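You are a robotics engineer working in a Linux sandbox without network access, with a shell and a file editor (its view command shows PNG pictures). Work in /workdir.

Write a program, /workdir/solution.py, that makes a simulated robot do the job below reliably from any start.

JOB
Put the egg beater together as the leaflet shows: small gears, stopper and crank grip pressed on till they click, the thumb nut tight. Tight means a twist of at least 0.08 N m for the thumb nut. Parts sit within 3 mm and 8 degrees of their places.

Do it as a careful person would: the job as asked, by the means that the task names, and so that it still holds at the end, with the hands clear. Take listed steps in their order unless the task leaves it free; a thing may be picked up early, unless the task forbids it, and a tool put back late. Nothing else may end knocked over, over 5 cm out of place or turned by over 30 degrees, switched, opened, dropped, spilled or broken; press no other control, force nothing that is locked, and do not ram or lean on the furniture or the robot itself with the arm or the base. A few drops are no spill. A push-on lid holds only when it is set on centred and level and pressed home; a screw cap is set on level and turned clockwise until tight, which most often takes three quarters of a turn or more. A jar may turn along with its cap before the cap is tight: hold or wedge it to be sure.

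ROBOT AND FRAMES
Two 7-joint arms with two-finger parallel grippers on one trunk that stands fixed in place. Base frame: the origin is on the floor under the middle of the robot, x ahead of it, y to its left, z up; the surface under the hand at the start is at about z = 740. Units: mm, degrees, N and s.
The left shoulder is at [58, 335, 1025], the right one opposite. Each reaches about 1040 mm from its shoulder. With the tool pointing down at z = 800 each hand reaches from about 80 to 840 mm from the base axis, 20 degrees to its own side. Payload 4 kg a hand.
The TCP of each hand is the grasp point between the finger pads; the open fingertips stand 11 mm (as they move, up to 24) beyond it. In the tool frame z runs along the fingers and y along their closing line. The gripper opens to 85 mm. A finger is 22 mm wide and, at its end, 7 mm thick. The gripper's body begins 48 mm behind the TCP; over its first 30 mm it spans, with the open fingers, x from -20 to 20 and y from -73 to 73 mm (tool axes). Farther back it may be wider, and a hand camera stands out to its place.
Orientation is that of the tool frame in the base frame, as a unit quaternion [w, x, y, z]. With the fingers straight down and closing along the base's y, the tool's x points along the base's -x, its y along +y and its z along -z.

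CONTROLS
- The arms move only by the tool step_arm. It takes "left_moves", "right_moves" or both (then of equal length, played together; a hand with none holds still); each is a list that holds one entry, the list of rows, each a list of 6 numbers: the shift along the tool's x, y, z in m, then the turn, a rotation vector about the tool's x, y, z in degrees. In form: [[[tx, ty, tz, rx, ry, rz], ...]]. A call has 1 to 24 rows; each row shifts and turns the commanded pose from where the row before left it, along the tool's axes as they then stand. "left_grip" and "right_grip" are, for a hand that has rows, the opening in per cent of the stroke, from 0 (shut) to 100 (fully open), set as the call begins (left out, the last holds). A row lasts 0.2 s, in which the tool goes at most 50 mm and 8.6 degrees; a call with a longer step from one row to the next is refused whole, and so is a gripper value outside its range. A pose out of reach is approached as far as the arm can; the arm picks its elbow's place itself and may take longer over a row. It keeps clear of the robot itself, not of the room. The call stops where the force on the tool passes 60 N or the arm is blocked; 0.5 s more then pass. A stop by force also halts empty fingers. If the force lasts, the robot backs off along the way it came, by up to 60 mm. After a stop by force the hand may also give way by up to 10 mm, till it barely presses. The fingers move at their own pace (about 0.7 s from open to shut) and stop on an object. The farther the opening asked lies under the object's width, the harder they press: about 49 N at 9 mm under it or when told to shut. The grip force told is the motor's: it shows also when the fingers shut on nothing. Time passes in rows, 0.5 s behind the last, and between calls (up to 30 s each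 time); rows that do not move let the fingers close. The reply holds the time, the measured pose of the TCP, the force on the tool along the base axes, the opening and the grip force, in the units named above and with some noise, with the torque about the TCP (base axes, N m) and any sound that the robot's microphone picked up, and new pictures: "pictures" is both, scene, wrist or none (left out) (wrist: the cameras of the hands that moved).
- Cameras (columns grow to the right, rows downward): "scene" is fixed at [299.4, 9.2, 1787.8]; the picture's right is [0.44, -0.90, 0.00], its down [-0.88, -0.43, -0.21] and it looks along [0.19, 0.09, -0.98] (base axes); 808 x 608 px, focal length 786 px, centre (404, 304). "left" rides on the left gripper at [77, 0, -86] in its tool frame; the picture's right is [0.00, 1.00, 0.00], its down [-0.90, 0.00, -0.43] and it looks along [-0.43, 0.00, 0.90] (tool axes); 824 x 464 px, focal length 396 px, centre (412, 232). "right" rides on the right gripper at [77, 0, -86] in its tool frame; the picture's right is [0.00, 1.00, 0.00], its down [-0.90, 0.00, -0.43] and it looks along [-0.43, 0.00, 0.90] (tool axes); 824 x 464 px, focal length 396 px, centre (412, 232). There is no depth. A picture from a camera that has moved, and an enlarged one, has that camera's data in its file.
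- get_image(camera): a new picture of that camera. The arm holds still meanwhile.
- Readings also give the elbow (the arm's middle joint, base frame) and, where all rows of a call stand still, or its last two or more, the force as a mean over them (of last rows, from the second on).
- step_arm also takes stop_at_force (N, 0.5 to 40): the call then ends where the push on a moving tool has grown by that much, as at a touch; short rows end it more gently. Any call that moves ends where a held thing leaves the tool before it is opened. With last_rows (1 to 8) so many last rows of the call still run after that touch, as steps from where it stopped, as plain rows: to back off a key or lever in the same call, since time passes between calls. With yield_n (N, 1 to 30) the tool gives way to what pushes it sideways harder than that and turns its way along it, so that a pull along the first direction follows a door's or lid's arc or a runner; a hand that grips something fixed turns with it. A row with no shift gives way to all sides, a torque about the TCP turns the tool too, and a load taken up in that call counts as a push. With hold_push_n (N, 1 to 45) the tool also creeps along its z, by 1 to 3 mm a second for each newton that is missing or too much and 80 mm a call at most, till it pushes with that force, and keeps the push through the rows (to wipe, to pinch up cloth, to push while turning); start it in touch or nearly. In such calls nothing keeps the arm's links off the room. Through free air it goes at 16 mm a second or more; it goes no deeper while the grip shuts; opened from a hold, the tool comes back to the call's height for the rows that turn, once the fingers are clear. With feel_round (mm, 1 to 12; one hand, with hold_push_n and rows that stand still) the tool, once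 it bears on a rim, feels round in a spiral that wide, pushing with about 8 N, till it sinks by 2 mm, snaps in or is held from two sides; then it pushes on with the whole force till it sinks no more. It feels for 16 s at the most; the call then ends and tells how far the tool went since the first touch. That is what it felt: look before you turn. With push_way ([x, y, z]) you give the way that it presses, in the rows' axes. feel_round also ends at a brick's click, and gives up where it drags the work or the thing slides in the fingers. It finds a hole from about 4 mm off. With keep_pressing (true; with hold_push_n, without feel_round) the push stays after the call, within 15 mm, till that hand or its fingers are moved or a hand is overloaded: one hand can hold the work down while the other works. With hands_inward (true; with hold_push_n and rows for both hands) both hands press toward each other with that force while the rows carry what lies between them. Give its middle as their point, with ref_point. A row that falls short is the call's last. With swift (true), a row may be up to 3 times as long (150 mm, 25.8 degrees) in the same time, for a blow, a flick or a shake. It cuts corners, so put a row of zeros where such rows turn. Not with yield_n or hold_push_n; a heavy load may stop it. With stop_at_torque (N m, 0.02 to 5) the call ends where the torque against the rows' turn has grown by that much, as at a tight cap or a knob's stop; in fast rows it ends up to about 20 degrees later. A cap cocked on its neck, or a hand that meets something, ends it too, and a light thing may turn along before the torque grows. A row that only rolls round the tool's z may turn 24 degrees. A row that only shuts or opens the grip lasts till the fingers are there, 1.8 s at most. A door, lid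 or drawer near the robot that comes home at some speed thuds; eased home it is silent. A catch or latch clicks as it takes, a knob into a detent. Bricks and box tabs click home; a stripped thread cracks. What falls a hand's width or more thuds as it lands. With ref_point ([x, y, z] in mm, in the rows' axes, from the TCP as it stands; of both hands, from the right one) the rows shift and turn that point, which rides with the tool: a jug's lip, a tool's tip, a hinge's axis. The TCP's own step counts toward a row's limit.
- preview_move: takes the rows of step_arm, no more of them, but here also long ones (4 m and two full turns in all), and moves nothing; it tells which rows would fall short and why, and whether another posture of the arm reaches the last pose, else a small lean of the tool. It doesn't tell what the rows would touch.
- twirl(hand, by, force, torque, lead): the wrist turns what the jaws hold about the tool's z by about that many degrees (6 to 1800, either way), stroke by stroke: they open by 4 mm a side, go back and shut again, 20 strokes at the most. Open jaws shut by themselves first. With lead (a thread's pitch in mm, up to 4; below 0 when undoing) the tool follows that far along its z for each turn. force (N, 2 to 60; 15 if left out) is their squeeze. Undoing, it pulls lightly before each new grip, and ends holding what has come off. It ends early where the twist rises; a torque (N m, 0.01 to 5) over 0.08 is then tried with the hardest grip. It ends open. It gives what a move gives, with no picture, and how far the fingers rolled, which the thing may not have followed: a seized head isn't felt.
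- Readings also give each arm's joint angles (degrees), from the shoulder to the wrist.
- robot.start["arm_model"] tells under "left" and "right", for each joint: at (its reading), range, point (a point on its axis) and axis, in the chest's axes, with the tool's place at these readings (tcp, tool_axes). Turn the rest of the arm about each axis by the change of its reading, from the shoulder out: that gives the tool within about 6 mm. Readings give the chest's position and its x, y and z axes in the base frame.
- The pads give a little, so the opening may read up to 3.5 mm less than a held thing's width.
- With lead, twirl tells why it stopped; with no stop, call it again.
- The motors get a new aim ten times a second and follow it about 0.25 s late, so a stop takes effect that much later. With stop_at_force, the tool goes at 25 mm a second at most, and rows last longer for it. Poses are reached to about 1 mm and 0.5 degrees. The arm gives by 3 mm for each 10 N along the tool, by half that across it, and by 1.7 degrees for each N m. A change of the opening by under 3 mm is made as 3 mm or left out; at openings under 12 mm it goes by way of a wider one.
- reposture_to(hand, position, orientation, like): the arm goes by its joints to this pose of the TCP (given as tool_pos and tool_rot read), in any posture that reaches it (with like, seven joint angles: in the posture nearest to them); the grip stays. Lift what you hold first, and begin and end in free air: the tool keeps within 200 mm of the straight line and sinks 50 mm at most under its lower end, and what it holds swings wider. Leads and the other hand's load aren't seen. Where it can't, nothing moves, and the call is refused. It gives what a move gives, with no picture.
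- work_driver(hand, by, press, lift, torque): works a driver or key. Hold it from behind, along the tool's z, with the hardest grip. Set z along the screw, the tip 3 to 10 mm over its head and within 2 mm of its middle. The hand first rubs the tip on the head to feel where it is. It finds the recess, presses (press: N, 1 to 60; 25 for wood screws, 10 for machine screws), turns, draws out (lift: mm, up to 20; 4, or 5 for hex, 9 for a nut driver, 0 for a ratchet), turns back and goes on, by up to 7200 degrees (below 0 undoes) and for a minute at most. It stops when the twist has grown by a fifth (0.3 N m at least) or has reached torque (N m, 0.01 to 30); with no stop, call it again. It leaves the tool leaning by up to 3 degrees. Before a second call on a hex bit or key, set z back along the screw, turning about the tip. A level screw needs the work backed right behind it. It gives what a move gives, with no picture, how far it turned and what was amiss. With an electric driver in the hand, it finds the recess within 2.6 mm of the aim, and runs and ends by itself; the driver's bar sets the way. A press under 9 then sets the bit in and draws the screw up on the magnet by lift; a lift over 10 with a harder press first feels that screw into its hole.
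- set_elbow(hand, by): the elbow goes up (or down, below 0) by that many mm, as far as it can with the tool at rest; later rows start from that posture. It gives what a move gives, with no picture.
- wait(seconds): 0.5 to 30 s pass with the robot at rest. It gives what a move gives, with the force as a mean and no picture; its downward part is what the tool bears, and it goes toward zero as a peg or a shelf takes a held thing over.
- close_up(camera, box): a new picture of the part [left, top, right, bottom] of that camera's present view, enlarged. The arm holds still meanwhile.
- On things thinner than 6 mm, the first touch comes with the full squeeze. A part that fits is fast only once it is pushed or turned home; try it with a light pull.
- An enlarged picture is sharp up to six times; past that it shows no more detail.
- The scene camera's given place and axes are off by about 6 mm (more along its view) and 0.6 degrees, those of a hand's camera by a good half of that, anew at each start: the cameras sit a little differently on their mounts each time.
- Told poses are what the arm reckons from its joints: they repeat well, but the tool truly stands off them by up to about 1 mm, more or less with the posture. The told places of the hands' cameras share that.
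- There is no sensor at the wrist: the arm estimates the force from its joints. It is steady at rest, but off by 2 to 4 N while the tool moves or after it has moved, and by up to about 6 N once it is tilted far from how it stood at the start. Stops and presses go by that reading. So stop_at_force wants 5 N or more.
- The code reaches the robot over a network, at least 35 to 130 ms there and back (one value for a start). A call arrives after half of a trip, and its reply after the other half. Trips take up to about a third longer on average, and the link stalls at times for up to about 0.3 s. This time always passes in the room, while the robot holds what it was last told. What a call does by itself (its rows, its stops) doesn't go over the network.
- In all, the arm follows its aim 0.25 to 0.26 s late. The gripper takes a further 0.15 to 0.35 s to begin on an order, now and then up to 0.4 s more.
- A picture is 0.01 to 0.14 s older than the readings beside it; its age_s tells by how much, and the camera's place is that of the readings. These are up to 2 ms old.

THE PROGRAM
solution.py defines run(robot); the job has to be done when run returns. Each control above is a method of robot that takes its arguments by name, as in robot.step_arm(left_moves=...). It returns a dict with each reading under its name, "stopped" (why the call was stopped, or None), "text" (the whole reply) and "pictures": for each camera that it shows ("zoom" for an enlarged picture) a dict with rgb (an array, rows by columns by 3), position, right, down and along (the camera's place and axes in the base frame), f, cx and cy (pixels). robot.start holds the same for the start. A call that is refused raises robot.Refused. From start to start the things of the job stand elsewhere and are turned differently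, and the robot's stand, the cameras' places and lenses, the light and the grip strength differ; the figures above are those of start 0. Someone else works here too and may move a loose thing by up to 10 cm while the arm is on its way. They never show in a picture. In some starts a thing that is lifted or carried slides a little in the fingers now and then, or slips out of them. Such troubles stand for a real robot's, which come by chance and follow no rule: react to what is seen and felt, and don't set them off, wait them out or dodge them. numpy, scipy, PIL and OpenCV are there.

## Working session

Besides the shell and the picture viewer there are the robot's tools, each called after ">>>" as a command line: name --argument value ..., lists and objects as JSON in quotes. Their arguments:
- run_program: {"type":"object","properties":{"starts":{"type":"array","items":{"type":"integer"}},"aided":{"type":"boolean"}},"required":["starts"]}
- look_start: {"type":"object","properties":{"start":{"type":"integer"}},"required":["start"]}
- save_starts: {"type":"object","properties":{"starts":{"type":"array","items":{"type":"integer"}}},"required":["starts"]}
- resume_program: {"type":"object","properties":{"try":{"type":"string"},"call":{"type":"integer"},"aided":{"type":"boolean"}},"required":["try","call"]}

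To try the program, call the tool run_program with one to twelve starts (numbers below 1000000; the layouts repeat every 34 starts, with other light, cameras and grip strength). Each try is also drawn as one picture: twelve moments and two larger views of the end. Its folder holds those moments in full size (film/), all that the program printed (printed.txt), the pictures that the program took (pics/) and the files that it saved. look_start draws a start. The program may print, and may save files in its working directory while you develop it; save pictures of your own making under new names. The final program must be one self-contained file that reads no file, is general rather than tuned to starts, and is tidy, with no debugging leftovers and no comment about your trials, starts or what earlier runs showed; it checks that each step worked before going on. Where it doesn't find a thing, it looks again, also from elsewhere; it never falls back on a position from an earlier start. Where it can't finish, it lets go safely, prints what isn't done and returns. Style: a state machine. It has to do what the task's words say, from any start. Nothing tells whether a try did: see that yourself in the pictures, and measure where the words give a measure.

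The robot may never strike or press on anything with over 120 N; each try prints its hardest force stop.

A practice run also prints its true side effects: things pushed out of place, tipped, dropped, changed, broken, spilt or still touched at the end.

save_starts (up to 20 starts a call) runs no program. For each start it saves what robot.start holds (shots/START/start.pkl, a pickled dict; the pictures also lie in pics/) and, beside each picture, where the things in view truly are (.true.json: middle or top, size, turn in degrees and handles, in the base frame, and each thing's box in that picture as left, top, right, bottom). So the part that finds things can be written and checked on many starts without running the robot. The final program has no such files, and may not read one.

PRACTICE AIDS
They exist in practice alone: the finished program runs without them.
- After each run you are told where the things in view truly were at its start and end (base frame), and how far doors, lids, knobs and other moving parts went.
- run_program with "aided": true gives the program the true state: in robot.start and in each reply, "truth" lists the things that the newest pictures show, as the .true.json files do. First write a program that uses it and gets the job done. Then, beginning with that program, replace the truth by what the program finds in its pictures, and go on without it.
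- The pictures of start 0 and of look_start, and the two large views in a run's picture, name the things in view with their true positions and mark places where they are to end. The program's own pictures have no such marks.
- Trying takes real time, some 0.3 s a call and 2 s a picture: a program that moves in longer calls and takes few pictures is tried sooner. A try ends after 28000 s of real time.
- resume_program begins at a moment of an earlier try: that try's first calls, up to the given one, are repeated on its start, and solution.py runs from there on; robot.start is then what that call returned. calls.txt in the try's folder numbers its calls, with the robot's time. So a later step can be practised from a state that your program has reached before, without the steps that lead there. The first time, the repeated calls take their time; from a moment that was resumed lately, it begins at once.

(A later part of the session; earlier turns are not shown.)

```bash
cd /workdir && cat src/60_arm.py src/65_finding.py src/70_views.py
```

```text
# ---------------------------------------------------------------------------
# An arm with its gripper and its camera
# ---------------------------------------------------------------------------

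class Trouble(Exception):
    """A move or a step did not come out as planned."""


class OutOfReach(Trouble):
    pass


def sweep(start, goal, twist, count):
    """Poses on the straight way from start to goal, the tool rolling by twist on the way."""
    swing = Rotation.from_matrix(goal.R @ turn(UP, -twist) @ start.R.T).as_rotvec()
    return [start.nudged(share * np.concatenate([goal.p - start.p, swing])).spun(share * twist)
            for share in np.linspace(0.0, 1.0, count + 1)]


def twists(start, goal):
    """The rolls about the tool's axis that lead to the goal: the short way round, then the long way."""
    normal = np.cross(start.axis, goal.axis)
    swung = turn(normal, angle_between(start.axis, goal.axis)) @ start.R if normal.any() else start.R
    short = bearing((swung.T @ goal.R)[:, 0])
    return short, short - math.copysign(360.0, short)


def roof(heights):
    """The lowest concave line over evenly spaced heights."""
    line = np.array(heights, float)
    for i, j in itertools.combinations(range(len(line)), 2):
        line[i:j + 1] = np.maximum(line[i:j + 1], np.linspace(heights[i], heights[j], j - i + 1))
    return line


def row_between(a, b):
    vector = Rotation.from_matrix(a.R.T @ b.R).as_rotvec(degrees=True)
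    return [float(v) for v in (*(a.local(b.p) / 1000.0), *vector)]


class Arm:
    UPPER_ARM, FOREARM = 421.0, 314.0
    ELBOW_UP = [0, 20, 0, 80, 0, 80, 0]
    ROWS_A_CALL = 24
    TRAVEL_MARGIN = 18.0

    def __init__(self, robot, side, world):
        self.robot, self.side, self.world = robot, side, world
        self.outward = 1.0 if side == "left" else -1.0
        self.shoulder = np.array(robot.start["chest position"]) + robot.start["arm_model"][side]["point"][1]
        self.home = Pose((380.0, 520.0 * self.outward, 1070.0), frame(-UP, heading(0.0)))
        self.lens = Lens()
        picture = robot.start["pictures"][side]
        self.picture_size = np.array(picture["rgb"].shape[1::-1], float)
        self.focal_length, self.picture_centre = picture["f"], np.array([picture["cx"], picture["cy"]])
        self.load = None
        self.partner = None
        self.read(robot.start)

    def read(self, reply):
        w, x, y, z = reply[f"{self.side}_tool_rot"]
        self.tool = Pose(reply[f"{self.side}_tool_pos"], Rotation.from_quat([x, y, z, w]).as_matrix())
        self.gap = float(reply[f"{self.side}_finger_gap"])
        self.joints = np.array(reply[f"{self.side}_joint angles"], float)
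        return reply

    # Reach

    def strain(self, pose):
        """0 for a pose that is easy with the elbow up, 1 at the edge of the arm's reach."""
        out = pose.p - WRIST_TO_TCP * pose.axis - self.shoulder
        span = float(np.linalg.norm(out))
        way = out / span
        along = (self.UPPER_ARM ** 2 - self.FOREARM ** 2 + span ** 2) / (2 * span)
        elbow = along * way + math.sqrt(max(self.UPPER_ARM ** 2 - along ** 2, 0.0)) * unit(UP - way[2] * way)
        wrist_bend = angle_between(out - elbow, pose.axis)
        return max(0.0, (span - 620) / 105, (380 - span) / 100, (wrist_bend - 92) / 20, (200 - out[0]) / 100)

    def can_follow(self, poses):
        rows = [row_between(a, b) for a, b in zip([self.tool] + poses, poses)]
        try:
            reply = self.robot.preview_move(**{f"{self.side}_moves": [rows]})
        except self.robot.Refused:
            return False
        return "fall short" not in reply["text"]

    # Moves

    def step(self, rows, **options):
        """Run rows, in as many calls as they need; stop at the first call that is stopped."""
        if "opening" in options:
            options[f"{self.side}_grip"] = float(np.clip(100.0 * options.pop("opening") / STROKE, 0.0, 100.0))
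        for first in range(0, len(rows), self.ROWS_A_CALL):
            batch = {f"{self.side}_moves": [rows[first:first + self.ROWS_A_CALL]]}
            reply = self.read(self.robot.step_arm(**batch, **options))
            if reply["stopped"]:
                break
        return reply

    def follow(self, poses, stride=45.0, **options):
        """Go straight from pose to pose, pausing at sharp corners."""
        rows, last, way = [], self.tool, None
        for pose in poses:
            if pose.distance(last) > 5.0:
                if way is not None and angle_between(way, pose.p - last.p) > 45:
                    rows.append([0.0] * 6)
                way = pose.p - last.p
            count = max(1, math.ceil(max(pose.distance(last) / stride, pose.angle(last) / 8.4)))
            stops = [last.towards(pose, k / count) for k in range(count + 1)]
            rows += [row_between(a, b) for a, b in zip(stops, stops[1:])]
            last = pose
        return self.step(rows, **options)

    def go(self, poses, stride=45.0, **options):
        """Follow poses through free air, and make sure of arriving."""
        reply = self.follow(poses, stride, **options)
        if reply["stopped"]:
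            raise Trouble(f"the {self.side} arm was stopped: {reply['stopped']}")
        if self.tool.distance(poses[-1]) > 6.0 or self.tool.angle(poses[-1]) > 4.0:
            raise OutOfReach(f"the {self.side} arm fell short")

    def settle(self, goal):
        """Take out what is left of the way to a pose."""
        if self.tool.distance(goal) > 0.25 or self.tool.angle(goal) > 0.25:
            self.go([goal], 10.0)

    def set_gap(self, opening):
        return self.step([[0.0] * 6], opening=opening)

    def skin(self):
        """Points all over the gripper and what it holds."""
        skin = gripper_skin(round(self.gap))
        return skin if self.load is None else np.vstack([skin, self.load.hull])

    def route(self, start, goal, twist, skin):
        """Corners of a way that rises as far as it must to clear what lies between."""
        count = int(np.clip(max(goal.distance(start) / 35, abs(twist) / 20, goal.angle(start) / 20), 2, 16))
        poses = sweep(start, goal, twist, count)
        rises, blocked = np.zeros(count + 1), np.arange(count + 1)
        while len(blocked) and rises.max() < 320:
            room = self.world.clearance([poses[k].raised(rises[k]) for k in blocked], skin)
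            blocked = blocked[room < self.TRAVEL_MARGIN]
            rises[blocked] += 12.0
        padded = np.pad(rises, 1)
        rises = roof(np.maximum(rises, 0.6 * np.maximum(padded[:-2], padded[2:])))
        return [pose.raised(rise) for pose, rise in zip(poses, rises)] + [goal]

    def find_route(self, goal, onward, skin):
        spare_roll = [goal.spun(12.0), goal.spun(-12.0)] if onward else []
        for twist in twists(self.tool, goal):
            path = self.route(self.tool, goal, twist, skin)
            if self.can_follow(path + spare_roll + list(onward)):
                return path
        return None

    def travel(self, goal, onward=(), opening=None):
        """Go to a pose in free air, in a posture from which the onward poses are in reach too."""
        self.partner.go_home()
        skin, options = self.skin(), {}
        if opening is not None:
            skin, options = np.vstack([skin, gripper_skin(round(opening))]), {"opening": opening}
        path = self.find_route(goal, onward, skin)
        if path is None:
            self.go_home(tidy=True)
            path = self.find_route(goal, onward, skin)
        if path is None:
            raise OutOfReach(f"the {self.side} arm finds no way")
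        self.go(path, 45.0 if self.load is None else 32.0, **options)

    def go_home(self, tidy=False):
        """Leave the work free, and straighten out a posture that has drifted."""
        if self.tool.distance(self.home) > 10.0 or self.tool.angle(self.home) > 5.0:
            path = self.find_route(self.home, (), self.skin())
            if path is None:
                self.follow([self.tool.raised(max(self.home.p[2] - self.tool.p[2], 1.0))])
            else:
                self.go(path)
        if tidy or self.tool.distance(self.home) > 10.0 or np.abs(self.joints[[2, 4]]).max() > 45.0:
            x, y, z, w = Rotation.from_matrix(self.home.R).as_quat().tolist()
            try:
                self.read(self.robot.reposture_to(hand=self.side, position=self.home.p.tolist(),
                                                  orientation=[w, x, y, z], like=self.ELBOW_UP))
            except self.robot.Refused as refusal:
                raise OutOfReach(f"the {self.side} arm cannot get home") from refusal

    # Pictures

    def look(self, point=None, radius=None):
        """A picture from the hand's camera: all of it, or enlarged round a point."""
        if point is None:
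            picture = self.robot.get_image(camera=self.side)["pictures"][self.side]
        else:
            picture = self.robot.close_up(camera=self.side, box=self.box_round(point, radius))["pictures"]["zoom"]
        return View(picture, self.lens, self.tool, self.gap)

    def box_round(self, point, radius):
        size = self.picture_size
        q = (self.tool @ CAMERA_IN_TOOL @ self.lens.mount).local(point)
        scale = self.focal_length / max(q[2], 20.0)
        half = size / 2 * np.clip(2 * radius * scale / size[1], 1 / 6, 1.0)
        middle = np.clip(self.picture_centre + scale * q[:2], half, size - half)
        return [int(round(v)) for v in (*(middle - half), *(middle + half))]


# ---------------------------------------------------------------------------
# Finding things in pictures
# ---------------------------------------------------------------------------

MAT_TINT = np.array([-0.20, -0.14])
WORK_AREA = np.array([320.0, 490.0])
SURE, LIKELY = 0.9, 0.3


def has_colour(tints, colour):
    depth = np.hypot(tints[..., 0], tints[..., 1])
    hue = np.degrees(np.arctan2(tints[..., 1], tints[..., 0]))
    if colour == "red":
        return (depth > 0.2) & (hue > -30) & (hue < 33)
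    if colour == "yellow":
        return (depth > 0.6) & (hue > 66) & (hue < 110)
    if colour == "wood":
        return (depth > 0.15) & (depth < 0.85) & (hue > 33) & (hue < 105)
    return depth < 0.17


def learn_cast(views, mat):
    """Set a camera's grey point from the mat, whose own tint is known."""
    patch = mat.pose.apply(level_shifts(160, 355, 10) + UP * MAT_THICKNESS)
    views[0].lens.cast = np.median(np.vstack([view.sample(view.raw_tints, patch) for view in views]), axis=0) - MAT_TINT


def colour_share(thing, views):
    """In the view that suits it best, how much of a thing shows in its own colour."""
    shares = [0.0]
    for view in views:
        tints = view.sample(view.raw_tints, thing.pose.apply(thing.shape.core)) - view.lens.cast
        if len(tints) > 10:
            shares.append(float(has_colour(tints, thing.kind.colour).mean()))
    return max(shares)


def find_large(kind, poses, shifts, views, screens=()):
    """A large thing that stands level, and how well the pictures bear it out."""
    results = []
    for pose in scan(kind.shape, poses, shifts, views, 6.0, 5):
        for turned in (pose, pose.spun(180)) if kind is DECK else (pose,):
            results.append(fit(kind.shape, turned, views, 13.0, LEVEL, screens, tolerance=2.5))
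    pose, merit = max(results, key=lambda result: result[1])
    return Thing(kind, pose), merit


def resting(shape, R, middle, floor):
    """The pose with that rotation whose middle is over a point and whose lowest point is on a floor."""
    p = np.array(middle, float) - R @ shape.middle
    p[2] = floor - (shape.hull @ R[2]).min()
    return Pose(p, R)


@functools.lru_cache(maxsize=None)
def attitudes(kind, tilts=None):
    """The ways that a part may lie: at some tilts, or at any."""
    period = kind.shape.spin_period
    spins = np.arange(0.0, period, 6.0 if tilts else 10.0) if period else (0.0,)
    steepest = {WHEEL: 20, GEAR: 90, COLLAR: 90}.get(kind, 180)
    step = 8.0 if tilts else 15.0 if kind is WHISK else 18.0
    result = []
    for tilt in tilts or np.arange(0.0, steepest + 1, step):
        count = max(1, round(360 * math.sin(math.radians(tilt)) / step))
        result += [turn(heading(360 * k / count), tilt) @ turn(UP, spin) for k in range(count) for spin in spins]
    return result


def screens_round(world, point, skip=()):
    """The things that may hide something at a point."""
    return [(thing.shape, thing.pose) for thing in world.things
            if thing not in skip and thing.kind not in (MAT_KIND, LEAFLET, TUB)
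            and thing.shape.distance(thing.pose.local(point)) < 70]


def best_views(views, point, world, skip=()):
    """The views that show a point, the plainest first."""
    marks = point + ring(10.0, 0.0, 6)
    rated = []
    for view in views:
        shown = (view.frames(marks, 8.0) & ~view.fingers_hide(marks)).mean()
        if shown > 0.8:
            shown *= world.in_sight(marks, view.camera.p, skip)
            rated.append((shown * view.f / np.linalg.norm(view.camera.p - point), view))
    rated.sort(key=lambda item: -item[0])
    return [view for worth, view in rated if worth > 0.4 * rated[0][0]]


def recognise(kind, near, spread, views, world, skip=()):
    """A part of this kind within spread of a place, whichever way it lies, and how well it fits."""
    shape = kind.shape
    views = best_views(views, near, world, skip)[:4]
    if not views:
        return None, 0.0
    screens = screens_round(world, near, skip)
    slack = 0.1 * shape.radius ** 0.85 + 0.5 / float(views[0].scale(near))
    floors = world.floors_near(near)
    grid = level_shifts(spread, spread, slack)
    shifts = np.vstack([grid + UP * (floor - floors[0]) for floor in floors])

    def rated(pose, merit):
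        thing = Thing(kind, pose)
        merit *= min(1.0, 0.2 + colour_share(thing, views))
        return thing, merit * math.exp(-(max(0.0, world.hovering(thing, skip) - 3.0) / 8.0) ** 2)

    def candidates(tilts, keep):
        poses = [resting(shape, R, near, floors[0]) for R in attitudes(kind, tilts)]
        return scan(shape, poses, shifts, views[:2], slack, keep, screens)

    usual = [rated(*fit(shape, pose, views, 2.2 * slack, LEVEL, screens)) for pose in candidates(kind.rests, 4)]
    others = [rated(*fit(shape, pose, views, 2.2 * slack, FREE, screens)) for pose in candidates(None, 6)]
    usual, other = (max(results, key=lambda result: result[1]) for results in (usual, others))
    results = [rated(*fit_closely(shape, thing.pose, views, 2.0 * slack, FREE, screens)) for thing, _ in (usual, other)]
    thing, merit = max(results, key=lambda result: result[1])
    if thing.pose.tilt < 4.0 and 0 in kind.rests:
        thing.pose = fit(shape, Pose(thing.pose.p, frame(UP, thing.pose.R[:, 0])), views, 1.0, UPRIGHT, screens)[0]
    return thing, merit


def colour_spots(kind, views, world):
    """Places where the pictures show a patch of a part's colour, and of about its size, that is not explained."""
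    area = 2.0 * kind.shape.radius ** 2
    places = []
    for view in views:
        known = [piece for thing in world.things if thing.kind not in (MAT_KIND, TUB) for piece in thing.pieces]
        mask = has_colour(view.tints, kind.colour) & ~view.fingers & ~view.cover(known, 2)
        mask = cv2.morphologyEx(mask.astype(np.uint8), cv2.MORPH_OPEN, disc(2))
        _, _, stats, centres = cv2.connectedComponentsWithStats(mask)
        for size, centre in zip(stats[1:, cv2.CC_STAT_AREA], centres[1:]):
            place = view.on_level(centre, MAT + 0.45 * kind.shape.radius)
            share = size / float(view.scale(place)) ** 2 / area
            if 0.05 < share < 5.0 and world.in_work_area(place):
                places.append((math.exp(-abs(math.log(share / 0.7))), place))
    spots = []
    for worth, place in sorted(places, key=lambda item: -item[0]):
        spot = next((spot for spot in spots if np.linalg.norm(spot[1] - place) < 0.9 * kind.shape.radius), None)
        if spot is None:
            spots.append([worth, place])
        else:
            spot[0] += worth
    return [place for _, place in sorted(spots, key=lambda spot: -spot[0])]


def outline_spots(kind, views, world, count):
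    """Places where the pictures show the outline of a grey part standing upright."""
    mat = world.the(MAT_KIND)
    places = mat.pose.apply(level_shifts(*WORK_AREA, 2.5) + UP * (MAT_THICKNESS - 2.0))
    places = places[world.distances(places + 8.0 * UP, ground=False, clutter=False) > 8.0]
    return [pose.apply(kind.shape.middle) for pose in
            scan(kind.shape, [Pose(mat.pose.p)], places - mat.pose.p, views, 2.5, count)]


def find_parts(kind, wanted, views, world):
    """Look all over the work area for loose parts of a kind; add them to the world."""
    spots = colour_spots(kind, views, world)[:wanted + 4]
    if kind.colour == "grey":
        spots = outline_spots(kind, views, world, 4) + spots[:3]
    found = []
    for spot in spots:
        if any(merit > SURE and np.linalg.norm(thing.middle - spot) < kind.shape.radius for merit, thing in found):
            continue
        thing, merit = recognise(kind, spot, 0.45 * kind.shape.radius + 5.0, views, world)
        if merit > LIKELY and not any(world.overlap(thing, other) for m, other in found if m >= merit):
            found = [(m, other) for m, other in found if not world.overlap(thing, other)] + [(merit, thing)]
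        if sum(merit > SURE for merit, _ in found) >= wanted:
            break
    things = [thing for _, thing in sorted(found, key=lambda item: -item[0])[:wanted]]
    world.things += things
    return things


# ---------------------------------------------------------------------------
# Choosing where to look from
# ---------------------------------------------------------------------------

def slanted(slant, azimuth):
    """The unit vector that leans so many degrees from the vertical towards an azimuth."""
    return math.cos(math.radians(slant)) * UP + math.sin(math.radians(slant)) * heading(azimuth)


SIGHT_LINES = [UP] + [slanted(slant, azimuth) for slant in (15, 30, 45) for azimuth in range(0, 360, 30)]


def move_to_view(arm, point, distance, cost, thing=None):
    """Put the camera where it faces a point from that distance; cost rates a camera's pose."""
    world, choices = arm.world, []
    marks = point[None] if thing is None else (thing.hull[::max(1, len(thing.hull) // 12)] + point) / 2
    for back in SIGHT_LINES:
        hidden = 1.0 - world.in_sight(marks, point + distance * back, (thing,))
        for roll in range(0, 360, 30):
            camera = Pose(point + distance * back, frame(-back, heading(roll)))
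            tool = camera @ CAMERA_IN_TOOL.inverse()
            strain = arm.strain(tool)
            if strain < 0.95:
                effort = strain + angle_between(tool.axis, -UP) / 90 + tool.angle(arm.tool) / 200
                choices.append((cost(camera) + 6.0 * hidden + effort, tool))
    tries = 0
    for _, tool in sorted(choices, key=lambda choice: choice[0]):
        if world.clearance([tool], gripper_skin(round(STROKE)))[0] > Arm.TRAVEL_MARGIN:
            try:
                return arm.travel(tool, opening=STROKE if arm.load is None else None)
            except OutOfReach:
                tries += 1
                if tries == 3:
                    break
    raise OutOfReach(f"the {arm.side} camera cannot be brought over that place")


def overhead(camera):
    """Straight down, with the picture's top away from the robot."""
    return angle_between(camera.axis, -UP) / 12 + angle_between(camera.R[:, 0], heading(-90)) / 25


def towards(back, roll):
    """A cost that asks for a view from one direction, with the picture's right along a heading."""
    return lambda camera: angle_between(-camera.axis, back) / 10 + angle_between(camera.R[:, 0], heading(roll)) / 25


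def apart_from(views):
    """A cost that asks for a steep view well apart from some others."""
    def cost(camera):
        nearest = min((angle_between(camera.axis, view.camera.axis) for view in views), default=90.0)
        return max(0.0, 42.0 - nearest) / 6 + abs(angle_between(camera.axis, -UP) - 25.0) / 30
    return cost
```

```bash
cd /workdir && cat src/72_lookout.py src/75_planning.py src/80_steps.py
```

```text
# ---------------------------------------------------------------------------
# Keeping the world up to date with the hands' cameras
# ---------------------------------------------------------------------------

class Lookout:
    FIRST_LOOKS = ((570, 150), (570, -120), (420, 0), (680, 0))
    SWEEP = ((-120, 170), (-20, 370), (140, 150))
    SWEEP_DISTANCE = 420.0
    CALIBRATION_LOOKS = ((0, 0, -90, 300), (30, 180, -90, 240), (30, 90, -30, 220), (0, 0, 0, 260),
                         (30, 180, 60, 220), (30, 270, -150, 260), (15, 0, -120, 200))

    def __init__(self, world, arms):
        self.world, self.arms = world, arms
        self.views = []

    def arms_for(self, point):
        """The arms, the one on the point's side first."""
        return sorted(self.arms, key=lambda arm: np.linalg.norm(arm.shoulder - point))

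    def look_down(self, arm, point):
        move_to_view(arm, point, self.SWEEP_DISTANCE, overhead)
        self.views.append(arm.look())
        return self.views[-1]

    def find_mat(self):
        """Find the mat, and the leaflet that stands behind it."""
        for x, y in self.FIRST_LOOKS:
            self.look_down(self.arms[0], np.array([x, y, MAT]))
            if len(self.views) < 2:
                continue
            poses = [Pose((520, -30, TABLE)).spun(a) for a in range(-10, 11, 2)]
            mat, merit = find_large(MAT_KIND, poses, level_shifts(180, 240, 8), self.views)
            if merit > LIKELY:
                poses = [(mat.pose @ Pose((240, 0, 0))).spun(a) for a in range(-14, 15, 2)]
                leaflet, _ = find_large(LEAFLET, poses, level_shifts(70, 220, 7), self.views)
                self.world.things += [mat, leaflet]
                return
        raise Trouble("the mat is not to be seen")

    def sweep(self, offset=(0.0, 0.0)):
        """Look down on all of the work area."""
        mat = self.world.the(MAT_KIND).pose
        for arm in self.arms:
            for x, y in self.SWEEP:
                with contextlib.suppress(OutOfReach):
                    self.look_down(arm, mat.apply((x + offset[0], (y + offset[1]) * arm.outward, MAT_THICKNESS)))
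            learn_cast([view for view in self.views if view.lens is arm.lens], self.world.the(MAT_KIND))

    def find_furnishings(self):
        """Find the tub, the stand and the deck, and the mat anew now that its ends have been seen."""
        mat = find_large(MAT_KIND, [self.world.the(MAT_KIND).pose], level_shifts(16, 160, 4), self.views)[0].pose
        self.world.the(MAT_KIND).pose = mat
        for kind, height in ((STAND, MAT_THICKNESS), (DECK, MAT_THICKNESS + 11.0), (TUB, MAT_THICKNESS)):
            if self.world.the(kind) is None:
                poses = [mat.raised(height).spun(a) for a in range(0, 180, 6)]
                thing, merit = find_large(kind, poses, level_shifts(220, 380, 8), self.views)
                if merit > LIKELY:
                    self.world.things.append(thing)
        return all(self.world.the(kind) for kind in (STAND, DECK, TUB))

    def calibrate(self, arm):
        """Learn how the arm's camera sits, from the deck or the stand."""
        targets = [self.world.the(kind) for kind in (DECK, STAND)]
        for target in sorted(targets, key=lambda thing: np.linalg.norm(thing.pose.p - arm.shoulder)):
            views = []
            for slant, azimuth, roll, distance in self.CALIBRATION_LOOKS:
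                with contextlib.suppress(OutOfReach):
                    move_to_view(arm, target.middle, distance, towards(slanted(slant, azimuth), roll), target)
                    views.append(arm.look())
            if len(views) > 4:
                pose, merit = calibrate(target.shape, target.pose, views)
                if merit > 0.7:
                    target.pose = pose
                    return
                arm.lens.mount = Pose()
        raise Trouble(f"the {arm.side} camera could not be calibrated")

    def take_stock(self):
        """Find the loose parts that are not known yet; tell whether all are there."""
        for kind in (MAT_KIND, LEAFLET, TUB):
            thing = self.world.the(kind)
            thing.pose, _ = fit(kind.shape, thing.pose, self.views, 10.0, LEVEL)
        complete = True
        for kind, count in LOOSE_PARTS:
            wanted = count - len(self.world.all(kind))
            if wanted:
                complete &= len(find_parts(kind, wanted, self.views, self.world)) == wanted
        return complete

    def close_views(self, thing, spread):
        """Enlarged pictures of a thing from two sides."""
        views, point, size = [], thing.middle, thing.shape.radius
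        for arm in self.arms_for(point):
            with contextlib.suppress(OutOfReach):
                while len(views) < 2:
                    move_to_view(arm, point, 175.0 + size, apart_from(views), thing)
                    views.append(arm.look(point, size + spread))
        return views

    def inspect(self, thing, spread=8.0):
        """Find out just how a loose thing lies; tell how well the pictures bear that out."""
        views = self.close_views(thing, spread)
        if thing.kind in (DECK, TUB):
            pose, merit = fit_closely(thing.shape, thing.pose, views, spread, LEVEL)
            found = Thing(thing.kind, pose)
        else:
            found, merit = recognise(thing.kind, thing.middle, spread, views, self.world, (thing,))
        if merit > LIKELY:
            thing.pose = found.pose
        return merit


# ---------------------------------------------------------------------------
# Choosing how to take a part and set it down
# ---------------------------------------------------------------------------

SPINS = np.arange(0, 360, 15)
PLAY = 10.0
STAND_OFF = 45.0


def backed(tool, mm):
    return tool.shifted(-mm * tool.axis)


def exit_shifts(way):
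    return [way * mm for mm in (5, 12, 25, STAND_OFF)] + [way * STAND_OFF + UP * mm for mm in (20, 45, 70)]


class Grasp:
    """A way of holding a part. The tool leans about its closing line, and the pads' leading corner goes to a depth.

    A shallow grasp keeps the pads within the part's girth, so that they clear the top that it lies on.
    """

    def __init__(self, kind, hold, lean, depth, shallow):
        self.hold, self.lean = hold, lean
        self.skin = gripper_skin(hold.width, PLAY)
        tip, side = fingertip(hold.width), 1.0 if lean <= 0 else -1.0
        aside = float(np.interp(abs(lean), (0, 20, 45, 70), (11, 5, 0, -5)))
        if shallow:
            aside = max(aside, PAD_WIDTH * math.cos(math.radians(lean)) - hold.width / 2 + 1.5)
        R = turn((0, 1, 0), lean) @ FINGERS_DOWN
        corner = R @ (side * PAD_WIDTH / 2, 0.0, tip)
        flip = turn((1, 0, 0), 180 if hold.from_below else 0)
        tool = Pose(UP * depth + flip @ (np.array([-side * aside, 0.0, 0.0]) - corner), flip @ R)
        self.tools = [Pose(R=turn(UP, spin)) @ tool for spin in SPINS]

        across, _, along = tool.local(UP * np.linspace(*hold.span, 12)[:, None]).T
        bite = float(np.minimum(PAD_WIDTH / 2 - np.abs(across), tip - along).max())
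        self.cost = hold.penalty + abs(lean) / 30 + 0.3 * max(0.0, 6.0 - bite) + 0.1 * shallow + 0.1 * (lean < 0)

        skin = gripper_skin(hold.width + 3, PLAY - 3)
        tools = self.tools if kind.shape.spin_period == 360 else self.tools[:1]
        gaps = [min(kind.shape.distance(backed(t, mm).apply(skin)).min() for mm in (0, 15)) for t in tools]
        self.usable = np.resize(np.array(gaps) > 1.0, len(SPINS)) & (bite > 2.2)


@functools.lru_cache(maxsize=None)
def grasps(kind):
    """Every grasp of a part, the plainest first."""
    result = [Grasp(kind, hold, lean, depth, shallow)
              for hold in kind.holds for lean in range(-hold.steepest, hold.steepest + 1, 10)
              for depth in hold.depths for shallow in {False, abs(lean) >= 20 and 20 < hold.width < 32}]
    return sorted((grasp for grasp in result if grasp.usable.any()), key=lambda grasp: grasp.cost)


def rate_tools(arm, tools, skin, skip, rise=0.0):
    """What it costs to bring the tool to each of some poses and away again; inf where it can't be done."""
    costs = np.full(len(tools), np.inf)
    strains = np.array([arm.strain(tool) if tool.axis[2] < -0.25 else np.inf for tool in tools])
    for k in np.flatnonzero(strains < 1.0):
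        strains[k] = max(strains[k], arm.strain(backed(tools[k], STAND_OFF)), arm.strain(tools[k].raised(rise)))
    able = np.flatnonzero(strains < 1.0)
    able = able[arm.world.clearance([tools[k] for k in able], skin, skip) > 0.4]
    near = [pose for k in able for pose in (tools[k].raised(6), backed(tools[k], 15).raised(2),
                                            backed(tools[k], 30), backed(tools[k], STAND_OFF))]
    for k, room in zip(able, arm.world.clearance(near, skin, skip).reshape(-1, 4).min(axis=1)):
        if room > 1.0:
            costs[k] = (1.5 * strains[k] ** 2 + (angle_between(tools[k].axis, -UP) / 45) ** 2
                        + 0.3 * max(0.0, 7.0 - room))
    return costs


@dataclass
class Plan:
    """One arm takes a part with a grasp, moves it out along a way, and sets it down at a goal."""
    cost: float
    arm: Arm
    grasp: Grasp
    tool: Pose
    way_out: np.ndarray
    goal: Pose


class Planner:
    """Plans for one part as it lies."""

    def __init__(self, thing, arms, banned=()):
        self.thing, self.arms, self.banned = thing, arms, banned
        self.world = arms[0].world
        hull = thing.hull
        self.pose = thing.pose.raised(float(np.clip((self.world.floor(hull) - hull[:, 2]).max(), 0.0, 2.0)))
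        self.pick_costs, self.ways_out = {}, {}

    def picks(self, arm, grasp):
        if (arm, grasp) not in self.pick_costs:
            tools = [self.pose @ tool for tool in grasp.tools]
            costs = np.where(grasp.usable, rate_tools(arm, tools, grasp.skin, (self.thing,), 80.0), np.inf)
            for k, tool in enumerate(tools):
                costs[k] += 2.0 * sum(arm is other and tool.angle(pose) < 25 for other, pose in self.banned)
            self.pick_costs[arm, grasp] = costs
        return self.pick_costs[arm, grasp]

    def exits(self):
        """The ways along which the part itself can come free."""
        def room(shifts):
            poses = [self.pose.shifted(shift) for shift in shifts]
            return self.world.clearance(poses, self.thing.shape.hull, (self.thing,), clutter=False).min()
        least = min(room([np.zeros(3)]), 0.0) - 1.0
        ways = [UP] + [slanted(slant, azimuth) for slant in (30, 60, 85) for azimuth in range(0, 360, 45)]
        return [way for way in ways if room(exit_shifts(way)) > least]

    def way_out(self, grasp, k):
        """The steepest exit that the gripper can follow too, or None."""
        if (grasp, k) not in self.ways_out:
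            tool = self.pose @ grasp.tools[k]
            self.ways_out[grasp, k] = next(
                (way for way in self.exits if self.world.clearance(
                    [tool.shifted(shift) for shift in exit_shifts(way)], grasp.skin, (self.thing,)).min() > 0.5), None)
        return self.ways_out[grasp, k]

    def to(self, goal, period, rise, limit=np.inf):
        """The cheapest plan that brings the part to a goal, spun by any multiple of period."""
        best = None
        allowed = (SPINS[None] - SPINS[:, None]) % period == 0
        for grasp, arm in itertools.product(grasps(self.thing.kind), self.arms):
            if grasp.cost >= limit:
                break
            picks = self.picks(arm, grasp)
            if grasp.cost + picks.min() >= limit:
                continue
            places = rate_tools(arm, [goal @ tool for tool in grasp.tools], grasp.skin, (self.thing,), rise)
            totals = np.where(allowed, grasp.cost + picks[:, None] + places[None], np.inf)
            for k in np.argsort(totals.min(axis=1)):
                j = int(totals[k].argmin())
                if totals[k, j] >= limit:
                    break
                way = self.way_out(grasp, k)
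                cost = np.inf if way is None else totals[k, j] + angle_between(way, UP) / 60
                if cost < limit:
                    limit = cost
                    best = Plan(cost, arm, grasp, grasp.tools[k], way, goal.spun(SPINS[j] - SPINS[k]))
        return best

    def by_way_of_mat(self, goal, period, rise, limit=np.inf):
        """The first half of the cheapest plan that lays the part on the mat and takes it anew."""
        best, kind, world = None, self.thing.kind, self.world
        for spot in free_spots(world, self.thing, (self.thing.pose.p + goal.p) / 2):
            for tilt in kind.rests:
                for azimuth in range(0, 360, 45) if tilt else (0,):
                    rest = resting(kind.shape, turn(heading(azimuth), tilt), spot, MAT)
                    first = self.to(rest, 15, 40.0, limit)
                    if first is not None:
                        with world.supposing(self.thing, first.goal):
                            second = Planner(self.thing, self.arms).to(goal, period, rise, limit - first.cost)
                        if second is not None:
                            best, limit = first, first.cost + second.cost
            if best is not None:
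                break
        return best


def free_spots(world, thing, near):
    """A few roomy places on the mat, well apart, those that are handy for both arms first."""
    places = world.the(MAT_KIND).pose.apply(level_shifts(130, 320, 15) + UP * MAT_THICKNESS)
    room = np.full(len(places), 120.0)
    for other in world.things:
        if other is not thing and other.kind is not MAT_KIND:
            room = np.minimum(room, other.shape.distance(other.pose.local(places + 10 * UP)))
    worth = room - 0.15 * np.linalg.norm(places - near, axis=1) - 0.15 * np.linalg.norm(places - (520, 0, MAT), axis=1)
    worth[room < thing.shape.radius + 10.0] = -np.inf
    spots = []
    while len(spots) < 4 and np.isfinite(worth.max()):
        spots.append(places[worth.argmax()])
        worth[np.linalg.norm(places - spots[-1], axis=1) < 110] = -np.inf
    return spots


# ---------------------------------------------------------------------------
# The leaflet's steps
# ---------------------------------------------------------------------------

@dataclass(eq=False)
class Step:
    """A part and its seat, which is a point of the part that an earlier step has put on.

    The part is spun against the deck by spin and any multiple of period. It meets its host at entry above the seat.
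    """
    name: str
    kind: Kind
    host: "Step"
    seat: tuple
    entry: float
    spin: float = 0.0
    period: int = 15
    fastening: str = ""
    part: Thing = None
    done: bool = False


def leaflet_steps():
    tub = Step("tub", TUB, None, (0, 0, 0), 0.0, done=True)
    deck = Step("deck on the tub", DECK, tub, (0, 0, 85), 7.0, period=180)
    whisks = [Step(f"{which} whisk in its hole", WHISK, deck, (x, 0, 0), 62.0)
              for which, x in (("first", WHISK_X), ("second", -WHISK_X))]
    gears = [Step(f"{which} small gear pressed on", GEAR, whisk, (0, 0, 4), 12.0, 15.0, 30, "press")
             for which, whisk in zip(("first", "second"), whisks)]
    stopper = Step("stopper pressed in", STOPPER, deck, (*FILLER, -5), 5.0, fastening="press")
    wheel = Step("crank wheel on the post", WHEEL, deck, (0, 0, 4), 37.7, period=360)
    collar = Step("collar on the post", COLLAR, deck, (0, 0, 23), 18.7)
    nut = Step("thumb nut tight", NUT, deck, (0, 0, 30), 11.7, fastening="screw")
    grip = Step("crank grip pressed on", GRIP, wheel, (CRANK_LENGTH, 0, 18), 14.9, fastening="press")
    return [tub, deck, *whisks, *gears, stopper, wheel, collar, nut, grip]
```

```bash
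cd /workdir && cat src/90_assembly.py dev/log.py dev/off.py build.sh resume.sh lg.sh
```

```text
# ---------------------------------------------------------------------------
# The state machine
# ---------------------------------------------------------------------------

class Assembly:
    """Each state is a method that returns the next one."""

    HOVER = 9.0

    def __init__(self, robot):
        self.robot = robot
        self.world = World()
        self.arms = [Arm(robot, side, self.world) for side in ("left", "right")]
        self.arms[0].partner, self.arms[1].partner = self.arms[::-1]
        self.lookout = Lookout(self.world, self.arms)
        self.steps = leaflet_steps()
        self.step = self.plan = self.goal = None
        self.relaying = False

    def run(self, state=None):
        state = state or self.survey
        while state is not None:
            state = state()

    # What the states share

    @property
    def part(self):
        return self.step.part

    @property
    def arm(self):
        return self.plan.arm

    @property
    def base(self):
        """The top of the work: the deck once it is on, and the tub before."""
        tub, deck = self.steps[:2]
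        return deck.part if deck.done else tub.part

    def seat_pose(self, step):
        return Pose(step.host.part.pose.apply(step.seat), self.base.pose.spun(step.spin).R)

    def move_work(self, pose):
        """Take it that the base is at a pose, with all that is built."""
        change = pose @ self.base.pose.inverse()
        for step in self.steps:
            if step.done:
                step.part.pose = change @ step.part.pose

    def screens(self, but):
        things = [step.part for step in self.steps[1:] if step.done or step is self.step]
        return [(thing.shape, thing.pose) for thing in things if thing is not but]

    # States

    def survey(self):
        self.lookout.find_mat()
        self.lookout.sweep()
        if not self.lookout.find_furnishings():
            raise Trouble("the tub, the stand or the deck is not to be seen")
        return self.calibrate

    def calibrate(self):
        for arm in self.arms[::-1]:
            self.lookout.calibrate(arm)
        return self.take_stock

    def take_stock(self):
        self.lookout.take_stock()
        self.steps[0].part = self.world.the(TUB)
        return self.next_step

    def next_step(self):
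        self.step = next((step for step in self.steps if not step.done), None)
        if self.step is None:
            return self.finish
        used = [step.part for step in self.steps if step.done]
        self.step.part = next(thing for thing in self.world.all(self.step.kind) if thing not in used)
        return self.locate

    def locate(self):
        if self.lookout.inspect(self.part) < LIKELY:
            raise Trouble("the part is not where it was")
        return self.choose_grasp

    def choose_grasp(self):
        step, planner = self.step, Planner(self.part, self.arms)
        goal, rise = self.seat_pose(step), step.entry + self.HOVER
        direct = planner.to(goal, step.period, rise)
        relay = None
        if direct is None or direct.cost > 6.0:
            relay = planner.by_way_of_mat(goal, step.period, rise, np.inf if direct is None else direct.cost - 1.0)
        self.plan, self.relaying = relay or direct, relay is not None
        if self.plan is None:
            raise Trouble("no way to take the part")
        return self.sight_tub if step.kind is DECK else self.pick

    def sight_tub(self):
        """Measure the tub with the arm that will bring the deck, which then hides it."""
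        arm, tub = self.arm, self.base
        arm.travel((self.seat_pose(self.step).spun(wrap(self.plan.goal.yaw - tub.pose.yaw)) @ self.plan.tool).raised(50.0),
                   opening=STROKE)
        tub.pose, _ = fit_closely(tub.shape, tub.pose, [arm.look()], 5.0, LEVEL)
        return self.pick

    def pick(self):
        arm, plan, part = self.arm, self.plan, self.part
        width = plan.grasp.hold.width
        tool = part.pose @ plan.tool
        arm.travel(backed(tool, STAND_OFF), [tool, tool.shifted(plan.way_out * STAND_OFF)], width + PLAY)
        view = arm.look(part.middle, part.shape.radius + 6.0)
        screens = screens_round(self.world, part.middle, (part,))
        part.pose, merit = fit_closely(part.shape, part.pose, [view], 3.0, across(view, part.pose), screens, 4)
        if merit < LIKELY:
            raise Trouble("the part is not where it was")
        tool = part.pose @ plan.tool
        arm.go([backed(tool, 22.0)], 12.0)
        arm.follow([tool], 3.0, stop_at_force=10.0)
        arm.set_gap(0.0)
        if not width - 7.0 < arm.gap < width + 3.0:
            raise Trouble("the fingers missed the part")
        held = arm.tool.inverse() @ part.pose
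        arm.load = Thing(part.kind, held.shifted((0.0, -held.p[1], 0.0)))
        self.world.things.remove(part)
        arm.go([arm.tool.shifted(plan.way_out * STAND_OFF)], 10.0)
        return self.lay_down if self.relaying else self.carry

    def lay_down(self):
        arm = self.arm
        tool = self.plan.goal @ arm.load.pose.inverse()
        arm.travel(tool.raised(20.0), [tool])
        arm.follow([tool.raised(-2.0)], 1.5, stop_at_force=6.0)
        self.let_go()
        return self.locate

    def let_go(self):
        arm = self.arm
        self.part.pose = arm.tool @ arm.load.pose
        self.world.things.append(self.part)
        arm.load = None
        arm.set_gap(self.plan.grasp.hold.width + PLAY)
        arm.follow([backed(arm.tool, STAND_OFF)], 10.0)

    def carry(self):
        arm = self.arm
        tool = self.plan.goal @ arm.load.pose.inverse()
        arm.travel(tool.raised(self.step.entry + self.HOVER), [tool])
        return self.align

    def align(self):
        arm, step, part, base = self.arm, self.step, self.part, self.base
        part.pose = arm.tool @ arm.load.pose
        wide = arm.look()
        if base.kind is DECK:
            self.move_work(fit_closely(base.shape, base.pose, [wide], 5.0, UPRIGHT, self.screens(base), 4)[0])
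        near = wide if step.kind is DECK else arm.look(part.middle - UP * 8.0, part.shape.radius + 14.0)
        part.pose, _ = fit_closely(part.shape, part.pose, [near], 2.0)
        arm.load.pose = arm.tool.inverse() @ part.pose
        host = step.host.part
        if host is not base:
            host.pose, _ = fit_closely(host.shape, host.pose, [near if host.kind is WHISK else wide], 2.0, LEVEL,
                                       self.screens(host), 4)
        seat = self.seat_pose(step)
        turned = bearing((seat.R.T @ part.pose.R)[:, 0])
        self.goal = seat.spun(turned - wrap(turned, step.period) * bool(part.shape.spin_period))
        arm.settle(self.goal.raised(step.entry + 3.0) @ arm.load.pose.inverse())
        return self.set_down

    def height(self):
        """How far the held part is above its seat."""
        return float((self.arm.tool @ self.arm.load.pose).p[2] - self.goal.p[2])

    def set_down(self):
        arm = self.arm
        tool = self.goal @ arm.load.pose.inverse()
        stopped = self.height() > 20.0 and arm.follow([tool.raised(12.0)], 3.0, stop_at_force=7.0)["stopped"]
        if not stopped:
            arm.follow([tool.raised(-2.5)], 1.2, stop_at_force=7.0)
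        if self.height() > self.step.entry - 2.0:
            arm.step([[0.0] * 6], hold_push_n=12.0, feel_round=5.0, push_way=list(arm.tool.R.T @ -UP))
            self.height()
        if self.step.fastening == "screw":
            return self.tighten
        self.let_go()
        return self.press if self.step.fastening else self.check

    def press(self):
        arm, part = self.arm, self.part
        top = self.goal.apply(UP * part.shape.hull[:, 2].max())
        tools = [Pose(top + UP * fingertip(0.0), frame(-UP, heading(spin))) for spin in range(0, 360, 15)]
        costs = rate_tools(arm, tools, gripper_skin(0), (part,)) + [tool.angle(arm.tool) / 90 for tool in tools]
        tool = tools[int(costs.argmin())]
        arm.travel(tool.raised(25.0), [tool], 0.0)
        arm.follow([tool.raised(-1.0)], 1.5, stop_at_force=6.0)
        arm.step([[0.0] * 6] * 12, hold_push_n=45.0)
        arm.follow([arm.tool.raised(40.0)], 10.0)
        return self.check

    def tighten(self):
        arm = self.arm
        arm.read(self.robot.twirl(hand=arm.side, by=720, force=20, torque=0.12, lead=1.25))
        self.height()
        self.let_go()
        return self.check

    def check(self):
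        part = self.part
        part.pose = self.goal
        views = self.lookout.close_views(part, 8.0)
        part.pose, _ = fit_closely(part.shape, part.pose, views, 2.0, UPRIGHT, self.screens(part))
        self.step.done = True
        return self.next_step

    def finish(self):
        for arm in self.arms:
            arm.go_home()


def run(robot):
    Assembly(robot).run()


# ---- dev: logging
import pickle, time, builtins, io, sys, os, traceback
LOG=open('log.txt','w') if 'OFFLINE' not in globals() else sys.stdout; T0=time.time(); CALLS=[0]; TRUTH={}; NV=[0]; STOP_AFTER=None
np.set_printoptions(precision=2,suppress=True,linewidth=220)
def log(*a): builtins.print(*a,file=LOG,flush=True)
def pack(v): return dict(jpg=cv2.imencode('.png',v.rgb)[1],told=(v.told.p,v.told.R),f=v.f,centre=v.centre,tool=(v.tool.p,v.tool.R),gap=v.gap,side=getattr(v,'side',None),mount=(v.lens.mount.p,v.lens.mount.R),cast=v.lens.cast)
def ps(p): return f"{p.p} t{p.tilt:.1f}@{bearing(p.axis):.0f} y{p.yaw:.1f}"
KINDS={k.name:k for k in (MAT_KIND,LEAFLET,STAND,TUB,DECK,WHISK,GEAR,STOPPER,WHEEL,COLLAR,NUT,GRIP)}
SHAPES={id(k.shape):k for k in KINDS.values()}
class Spy:
    def __init__(s,r): s._r=r; s.start=r.start; s.Refused=r.Refused
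    def __getattr__(s,n):
        f=getattr(s._r,n)
        def call(**k):
            CALLS[0]+=1
            try: r=f(**k)
            except s.Refused as e: log(f'   #{CALLS[0]} {n} REFUSED {e}'); raise
            if 'truth' in r and r.get('pictures'): TRUTH['now']=r['truth']
            opts={a:b for a,b in k.items() if not a.endswith('_moves') and a not in('position','orientation','like','push_way','hand','ref_point')}
            if n not in('preview_move','get_image','close_up'):
                side=k.get('hand') or ('left' if 'left_moves' in k else 'right')
                extra=[l for l in r['text'].split('\n') if l.strip() and not l.startswith(('left_','right_','time','chest','truth')) and 'joints allow' not in l]
                if (opts and list(opts.values())!=[100.0] and n!='reposture_to') or r['stopped'] or extra:
                    log(f"   #{CALLS[0]} {n} {side[0]} { {a[:9]:(round(b,1) if isinstance(b,float) else b) for a,b in opts.items()} } -> {np.array(r[side+'_tool_pos'])} F{np.array(r[side+'_contact_force'])} M{np.array(r[side+'_moment'])} gap {r[side+'_finger_gap']} g{r[side+'_grasp_force']}",'STOP '+r['stopped'].split(': ')[-1][:70] if r['stopped'] and 'as was asked' not in r['stopped'] else 'TOUCH' if r['stopped'] else '',' / '.join(l for l in extra if not l.startswith('stopped in row'))[:330])
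            elif n=='preview_move' and 'fall short' in r['text']: log(f'   #{CALLS[0]} preview short')
            return r
        return call
class Saver(pickle.Pickler):
    def persistent_id(s,o):
        if isinstance(o,Kind): return ('kind',o.name)
        if isinstance(o,Spy): return ('robot',)
        if isinstance(o,Grasp): return ('grasp',)+next((k.name,i) for k in KINDS.values() if k.holds and o.hold in k.holds for i,g in enumerate(grasps(k)) if g is o)
        if isinstance(o,View): return ('view',o.n,o.lens)
        if isinstance(o,type) and globals().get(o.__name__) is o and o.__name__ not in('Rotation',): return ('class',o.__name__)
class Loader(pickle.Unpickler):
    def persistent_load(s,i):
        if i[0]=='kind': return KINDS[i[1]]
        if i[0]=='robot': return s.robot
        if i[0]=='grasp': return grasps(KINDS[i[1]])[i[2]]
        if i[0]=='class': return globals()[i[1]]
        if i[0]=='view': return load_view(s.folder,i[1],i[2])
def load_view(folder,n,lens=None):
    path=f'{folder}/v{n:03d}.pkl'
    while not os.path.exists(path): folder=open(folder+'/parent.txt').read(); path=f'{folder}/v{n:03d}.pkl'
    d=pickle.load(open(path,'rb')); R=d['told'][1]
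    if lens is None: lens=Lens(); lens.mount=Pose(*d['mount']); lens.cast=d['cast']
    v=View(dict(rgb=cv2.imdecode(d['jpg'],1),right=R[:,0],down=R[:,1],along=R[:,2],position=d['told'][0],f=d['f'],cx=d['centre'][0]+.5,cy=d['centre'][1]+.5),lens,Pose(*d['tool']),d['gap']); v.n=n; v.side=d['side']; v.truth=d.get('truth'); return v
def load_state(folder,call,robot):
    l=Loader(open(f'{folder}/s{call:04d}.pkl','rb')); l.robot=robot; l.folder=folder
    return l.load()
_look=Arm.look
def look(self,*a,**k):
    v=_look(self,*a,**k); NV[0]+=1; v.n=NV[0]; v.side=self.side
    pickle.dump(dict(pack(v),truth=TRUTH.get('now')),open(f'v{v.n:03d}.pkl','wb')); return v
Arm.look=look
QUIET=[1 if 'OFFLINE' in globals() else 0]
def spy_on(name,text):
    f=globals()[name]
    def g(*a,**k):
        QUIET[0]+=1
        try: r=f(*a,**k)
        finally: QUIET[0]-=1
        if not QUIET[0]: log('   '+name,text(r,*a,**k))
        return r
    globals()[name]=g
def vs(views): return 'v'+','.join(str(v.n) for v in views[:4])
for _n in('fit','fit_closely'): spy_on(_n,lambda r,shape,pose,views,reach,freedom=FREE,*a,**k: f"{SHAPES[id(shape)].name} {vs(views)} f{freedom.shape[1]} {ps(r[0])} d{r[0].p-pose.p} a{r[0].angle(pose):.1f} ok {r[1]:.2f}")
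spy_on('recognise',lambda r,kind,near,spread,views,*a,**k: f"{kind.name} {vs(views)} {r[1]:.2f} {r[0] and ps(r[0].pose)}")
spy_on('find_large',lambda r,kind,*a,**k: f"{kind.name} {r[1]:.2f} {ps(r[0].pose)}")
spy_on('find_parts',lambda r,kind,*a,**k: f"{kind.name} {[ps(t.pose) for t in r]}")
spy_on('calibrate',lambda r,shape,pose,views: f"{ps(r[0])} {r[1]:.2f} mount {views[0].lens.mount.p} {np.degrees(Rotation.from_matrix(views[0].lens.mount.R).as_rotvec())}")
def _state(name):
    f=getattr(Assembly,name)
    def g(self,*a):
        extra=''
        if name=='pick': p=self.plan; extra=f"{p.arm.side} cost {p.cost:.1f} lean {p.grasp.lean} w{p.grasp.hold.width} relay {self.relaying} way {p.way_out} tool-tilt {angle_between((self.part.pose@p.tool).axis,-UP):.0f}"
        log(f"== {name} @{CALLS[0]} t{time.time()-T0:.0f}",self.step.name if self.step else '',extra,*a)
        if not os.path.exists(f's{CALLS[0]:04d}.pkl'): Saver(open(f's{CALLS[0]:04d}.pkl','wb')).dump((name,NV[0],self))
        if STOP_AFTER and name=='next_step' and any(s.done and STOP_AFTER in s.name for s in self.steps): return None
        return f(self,*a)
    setattr(Assembly,name,g)
for _n in 'survey calibrate take_stock next_step locate search choose_grasp pick lay_down carry align set_down press tighten check finish recover final_check shift_work'.split():
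    if hasattr(Assembly,_n): _state(_n)
_height=Assembly.height
def height(self):
    h=_height(self); log(f'   height {h:.2f}'); return h
Assembly.height=height
def run(robot):
    try: Assembly(Spy(robot)).run()
    except Exception: log(traceback.format_exc()); builtins.print(traceback.format_exc()[-300:])
    log('real',time.time()-T0)
# offline: exec(open('/workdir/dev/off.py').read())
OFFLINE=True
exec(open('/workdir/dev/vt.py').read()); load_all(); load('dev/log.py')
class FakeRobot:
    Refused=RuntimeError
    def __init__(s,n=0): s.start=pickle.load(open(f'/workdir/shots/{n%34}/start.pkl','rb'))
def rundir(n,s=None): return sorted(glob.glob(f'/workdir/runs/{n:03d}_start{"*" if s is None else s}'))[0]
def state(d,call): return load_state(d,call,FakeRobot())[2]
def show(views,things,out='/workdir/v/a.png',cols=2,scale=1.0,tol=0.3): mont([draw(v,[(t.shape,t.pose) for t in things],tol) for v in views],out,cols,scale,[v.n for v in views])
import re
def stock(d):
    l=Loader(open(d+'/stock.pkl','rb')); l.robot=FakeRobot(); l.folder=d; job=l.load()[2]
    for m in list(re.finditer(r'fit (deck|whisk stand) v\[(.*?)\] L',open(d+'/log.txt').read())):
        th=job.world.the(KINDS[m[1]]); V=[load_view(d,n) for n in eval(m[2])]; lens=job.arms[V[0].side=='right'].lens
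        for v in V: v.lens=lens
        th.pose=calibrate(th.shape,Pose((*th.pose.p[:2],759 if th.kind is DECK else 748)).spun(th.pose.yaw),V)[0]
    return job
def cases(kinds=None,runs=(14,)):
    for d in sorted(sum([glob.glob(f'/workdir/runs/{r:03d}_*') for r in runs],[])):
        if not os.path.exists(d+'/parts.pkl'): continue
        job=stock(d)
        for name,t,ns in pickle.load(open(d+'/parts.pkl','rb')):
            if kinds is None or KINDS[name] in kinds:
                V=[load_view(d,n) for n in ns]
                for v in V: v.lens=job.arms[v.side=='right'].lens
                yield d,job,KINDS[name],t,V
#!/bin/bash
# usage: build.sh [dev files...]
cd /workdir; cat src/*.py "$@" > solution.py; python3 -m py_compile solution.py && wc -l solution.py
#!/bin/bash
# usage: resume.sh runs/NNN_startS CALL [dev files]; then call resume_program(try, CALL)
cd /workdir; d=$1; c=$2; shift; shift
cat > /tmp/resume.py <<X

def run(robot):
    folder='/workdir/$d'; open('parent.txt','w').write(folder); CALLS[0]=$c
    spy=Spy(robot); spy.start=dict(robot.start)
    name,NV[0],job=load_state(folder,$c,spy)
    try: job.run(getattr(job,name))
    except Exception: log(traceback.format_exc()); builtins.print(traceback.format_exc()[-300:])
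    log('real',time.time()-T0)
X
./build.sh dev/log.py /tmp/resume.py "$@"
#!/bin/bash
# lg.sh run start [from-pattern] [n lines]
f=$(ls -d /workdir/runs/$(printf %03d $1)_start$2)/log.txt
sed -n "/${3:-next_step}/,\$p" $f | sed -E 's/\[ +/[/g; s/ +/ /g; s/ M\[[^]]*\]//; s/step_arm //; s/fit_closely/fc/; s/ t0.0@-?[0-9]+//' | grep -v '^== \(next_step\|choose_grasp\|carry\|set_down\)' | head -${4:-100} | cut -c1-${5:-260}
```

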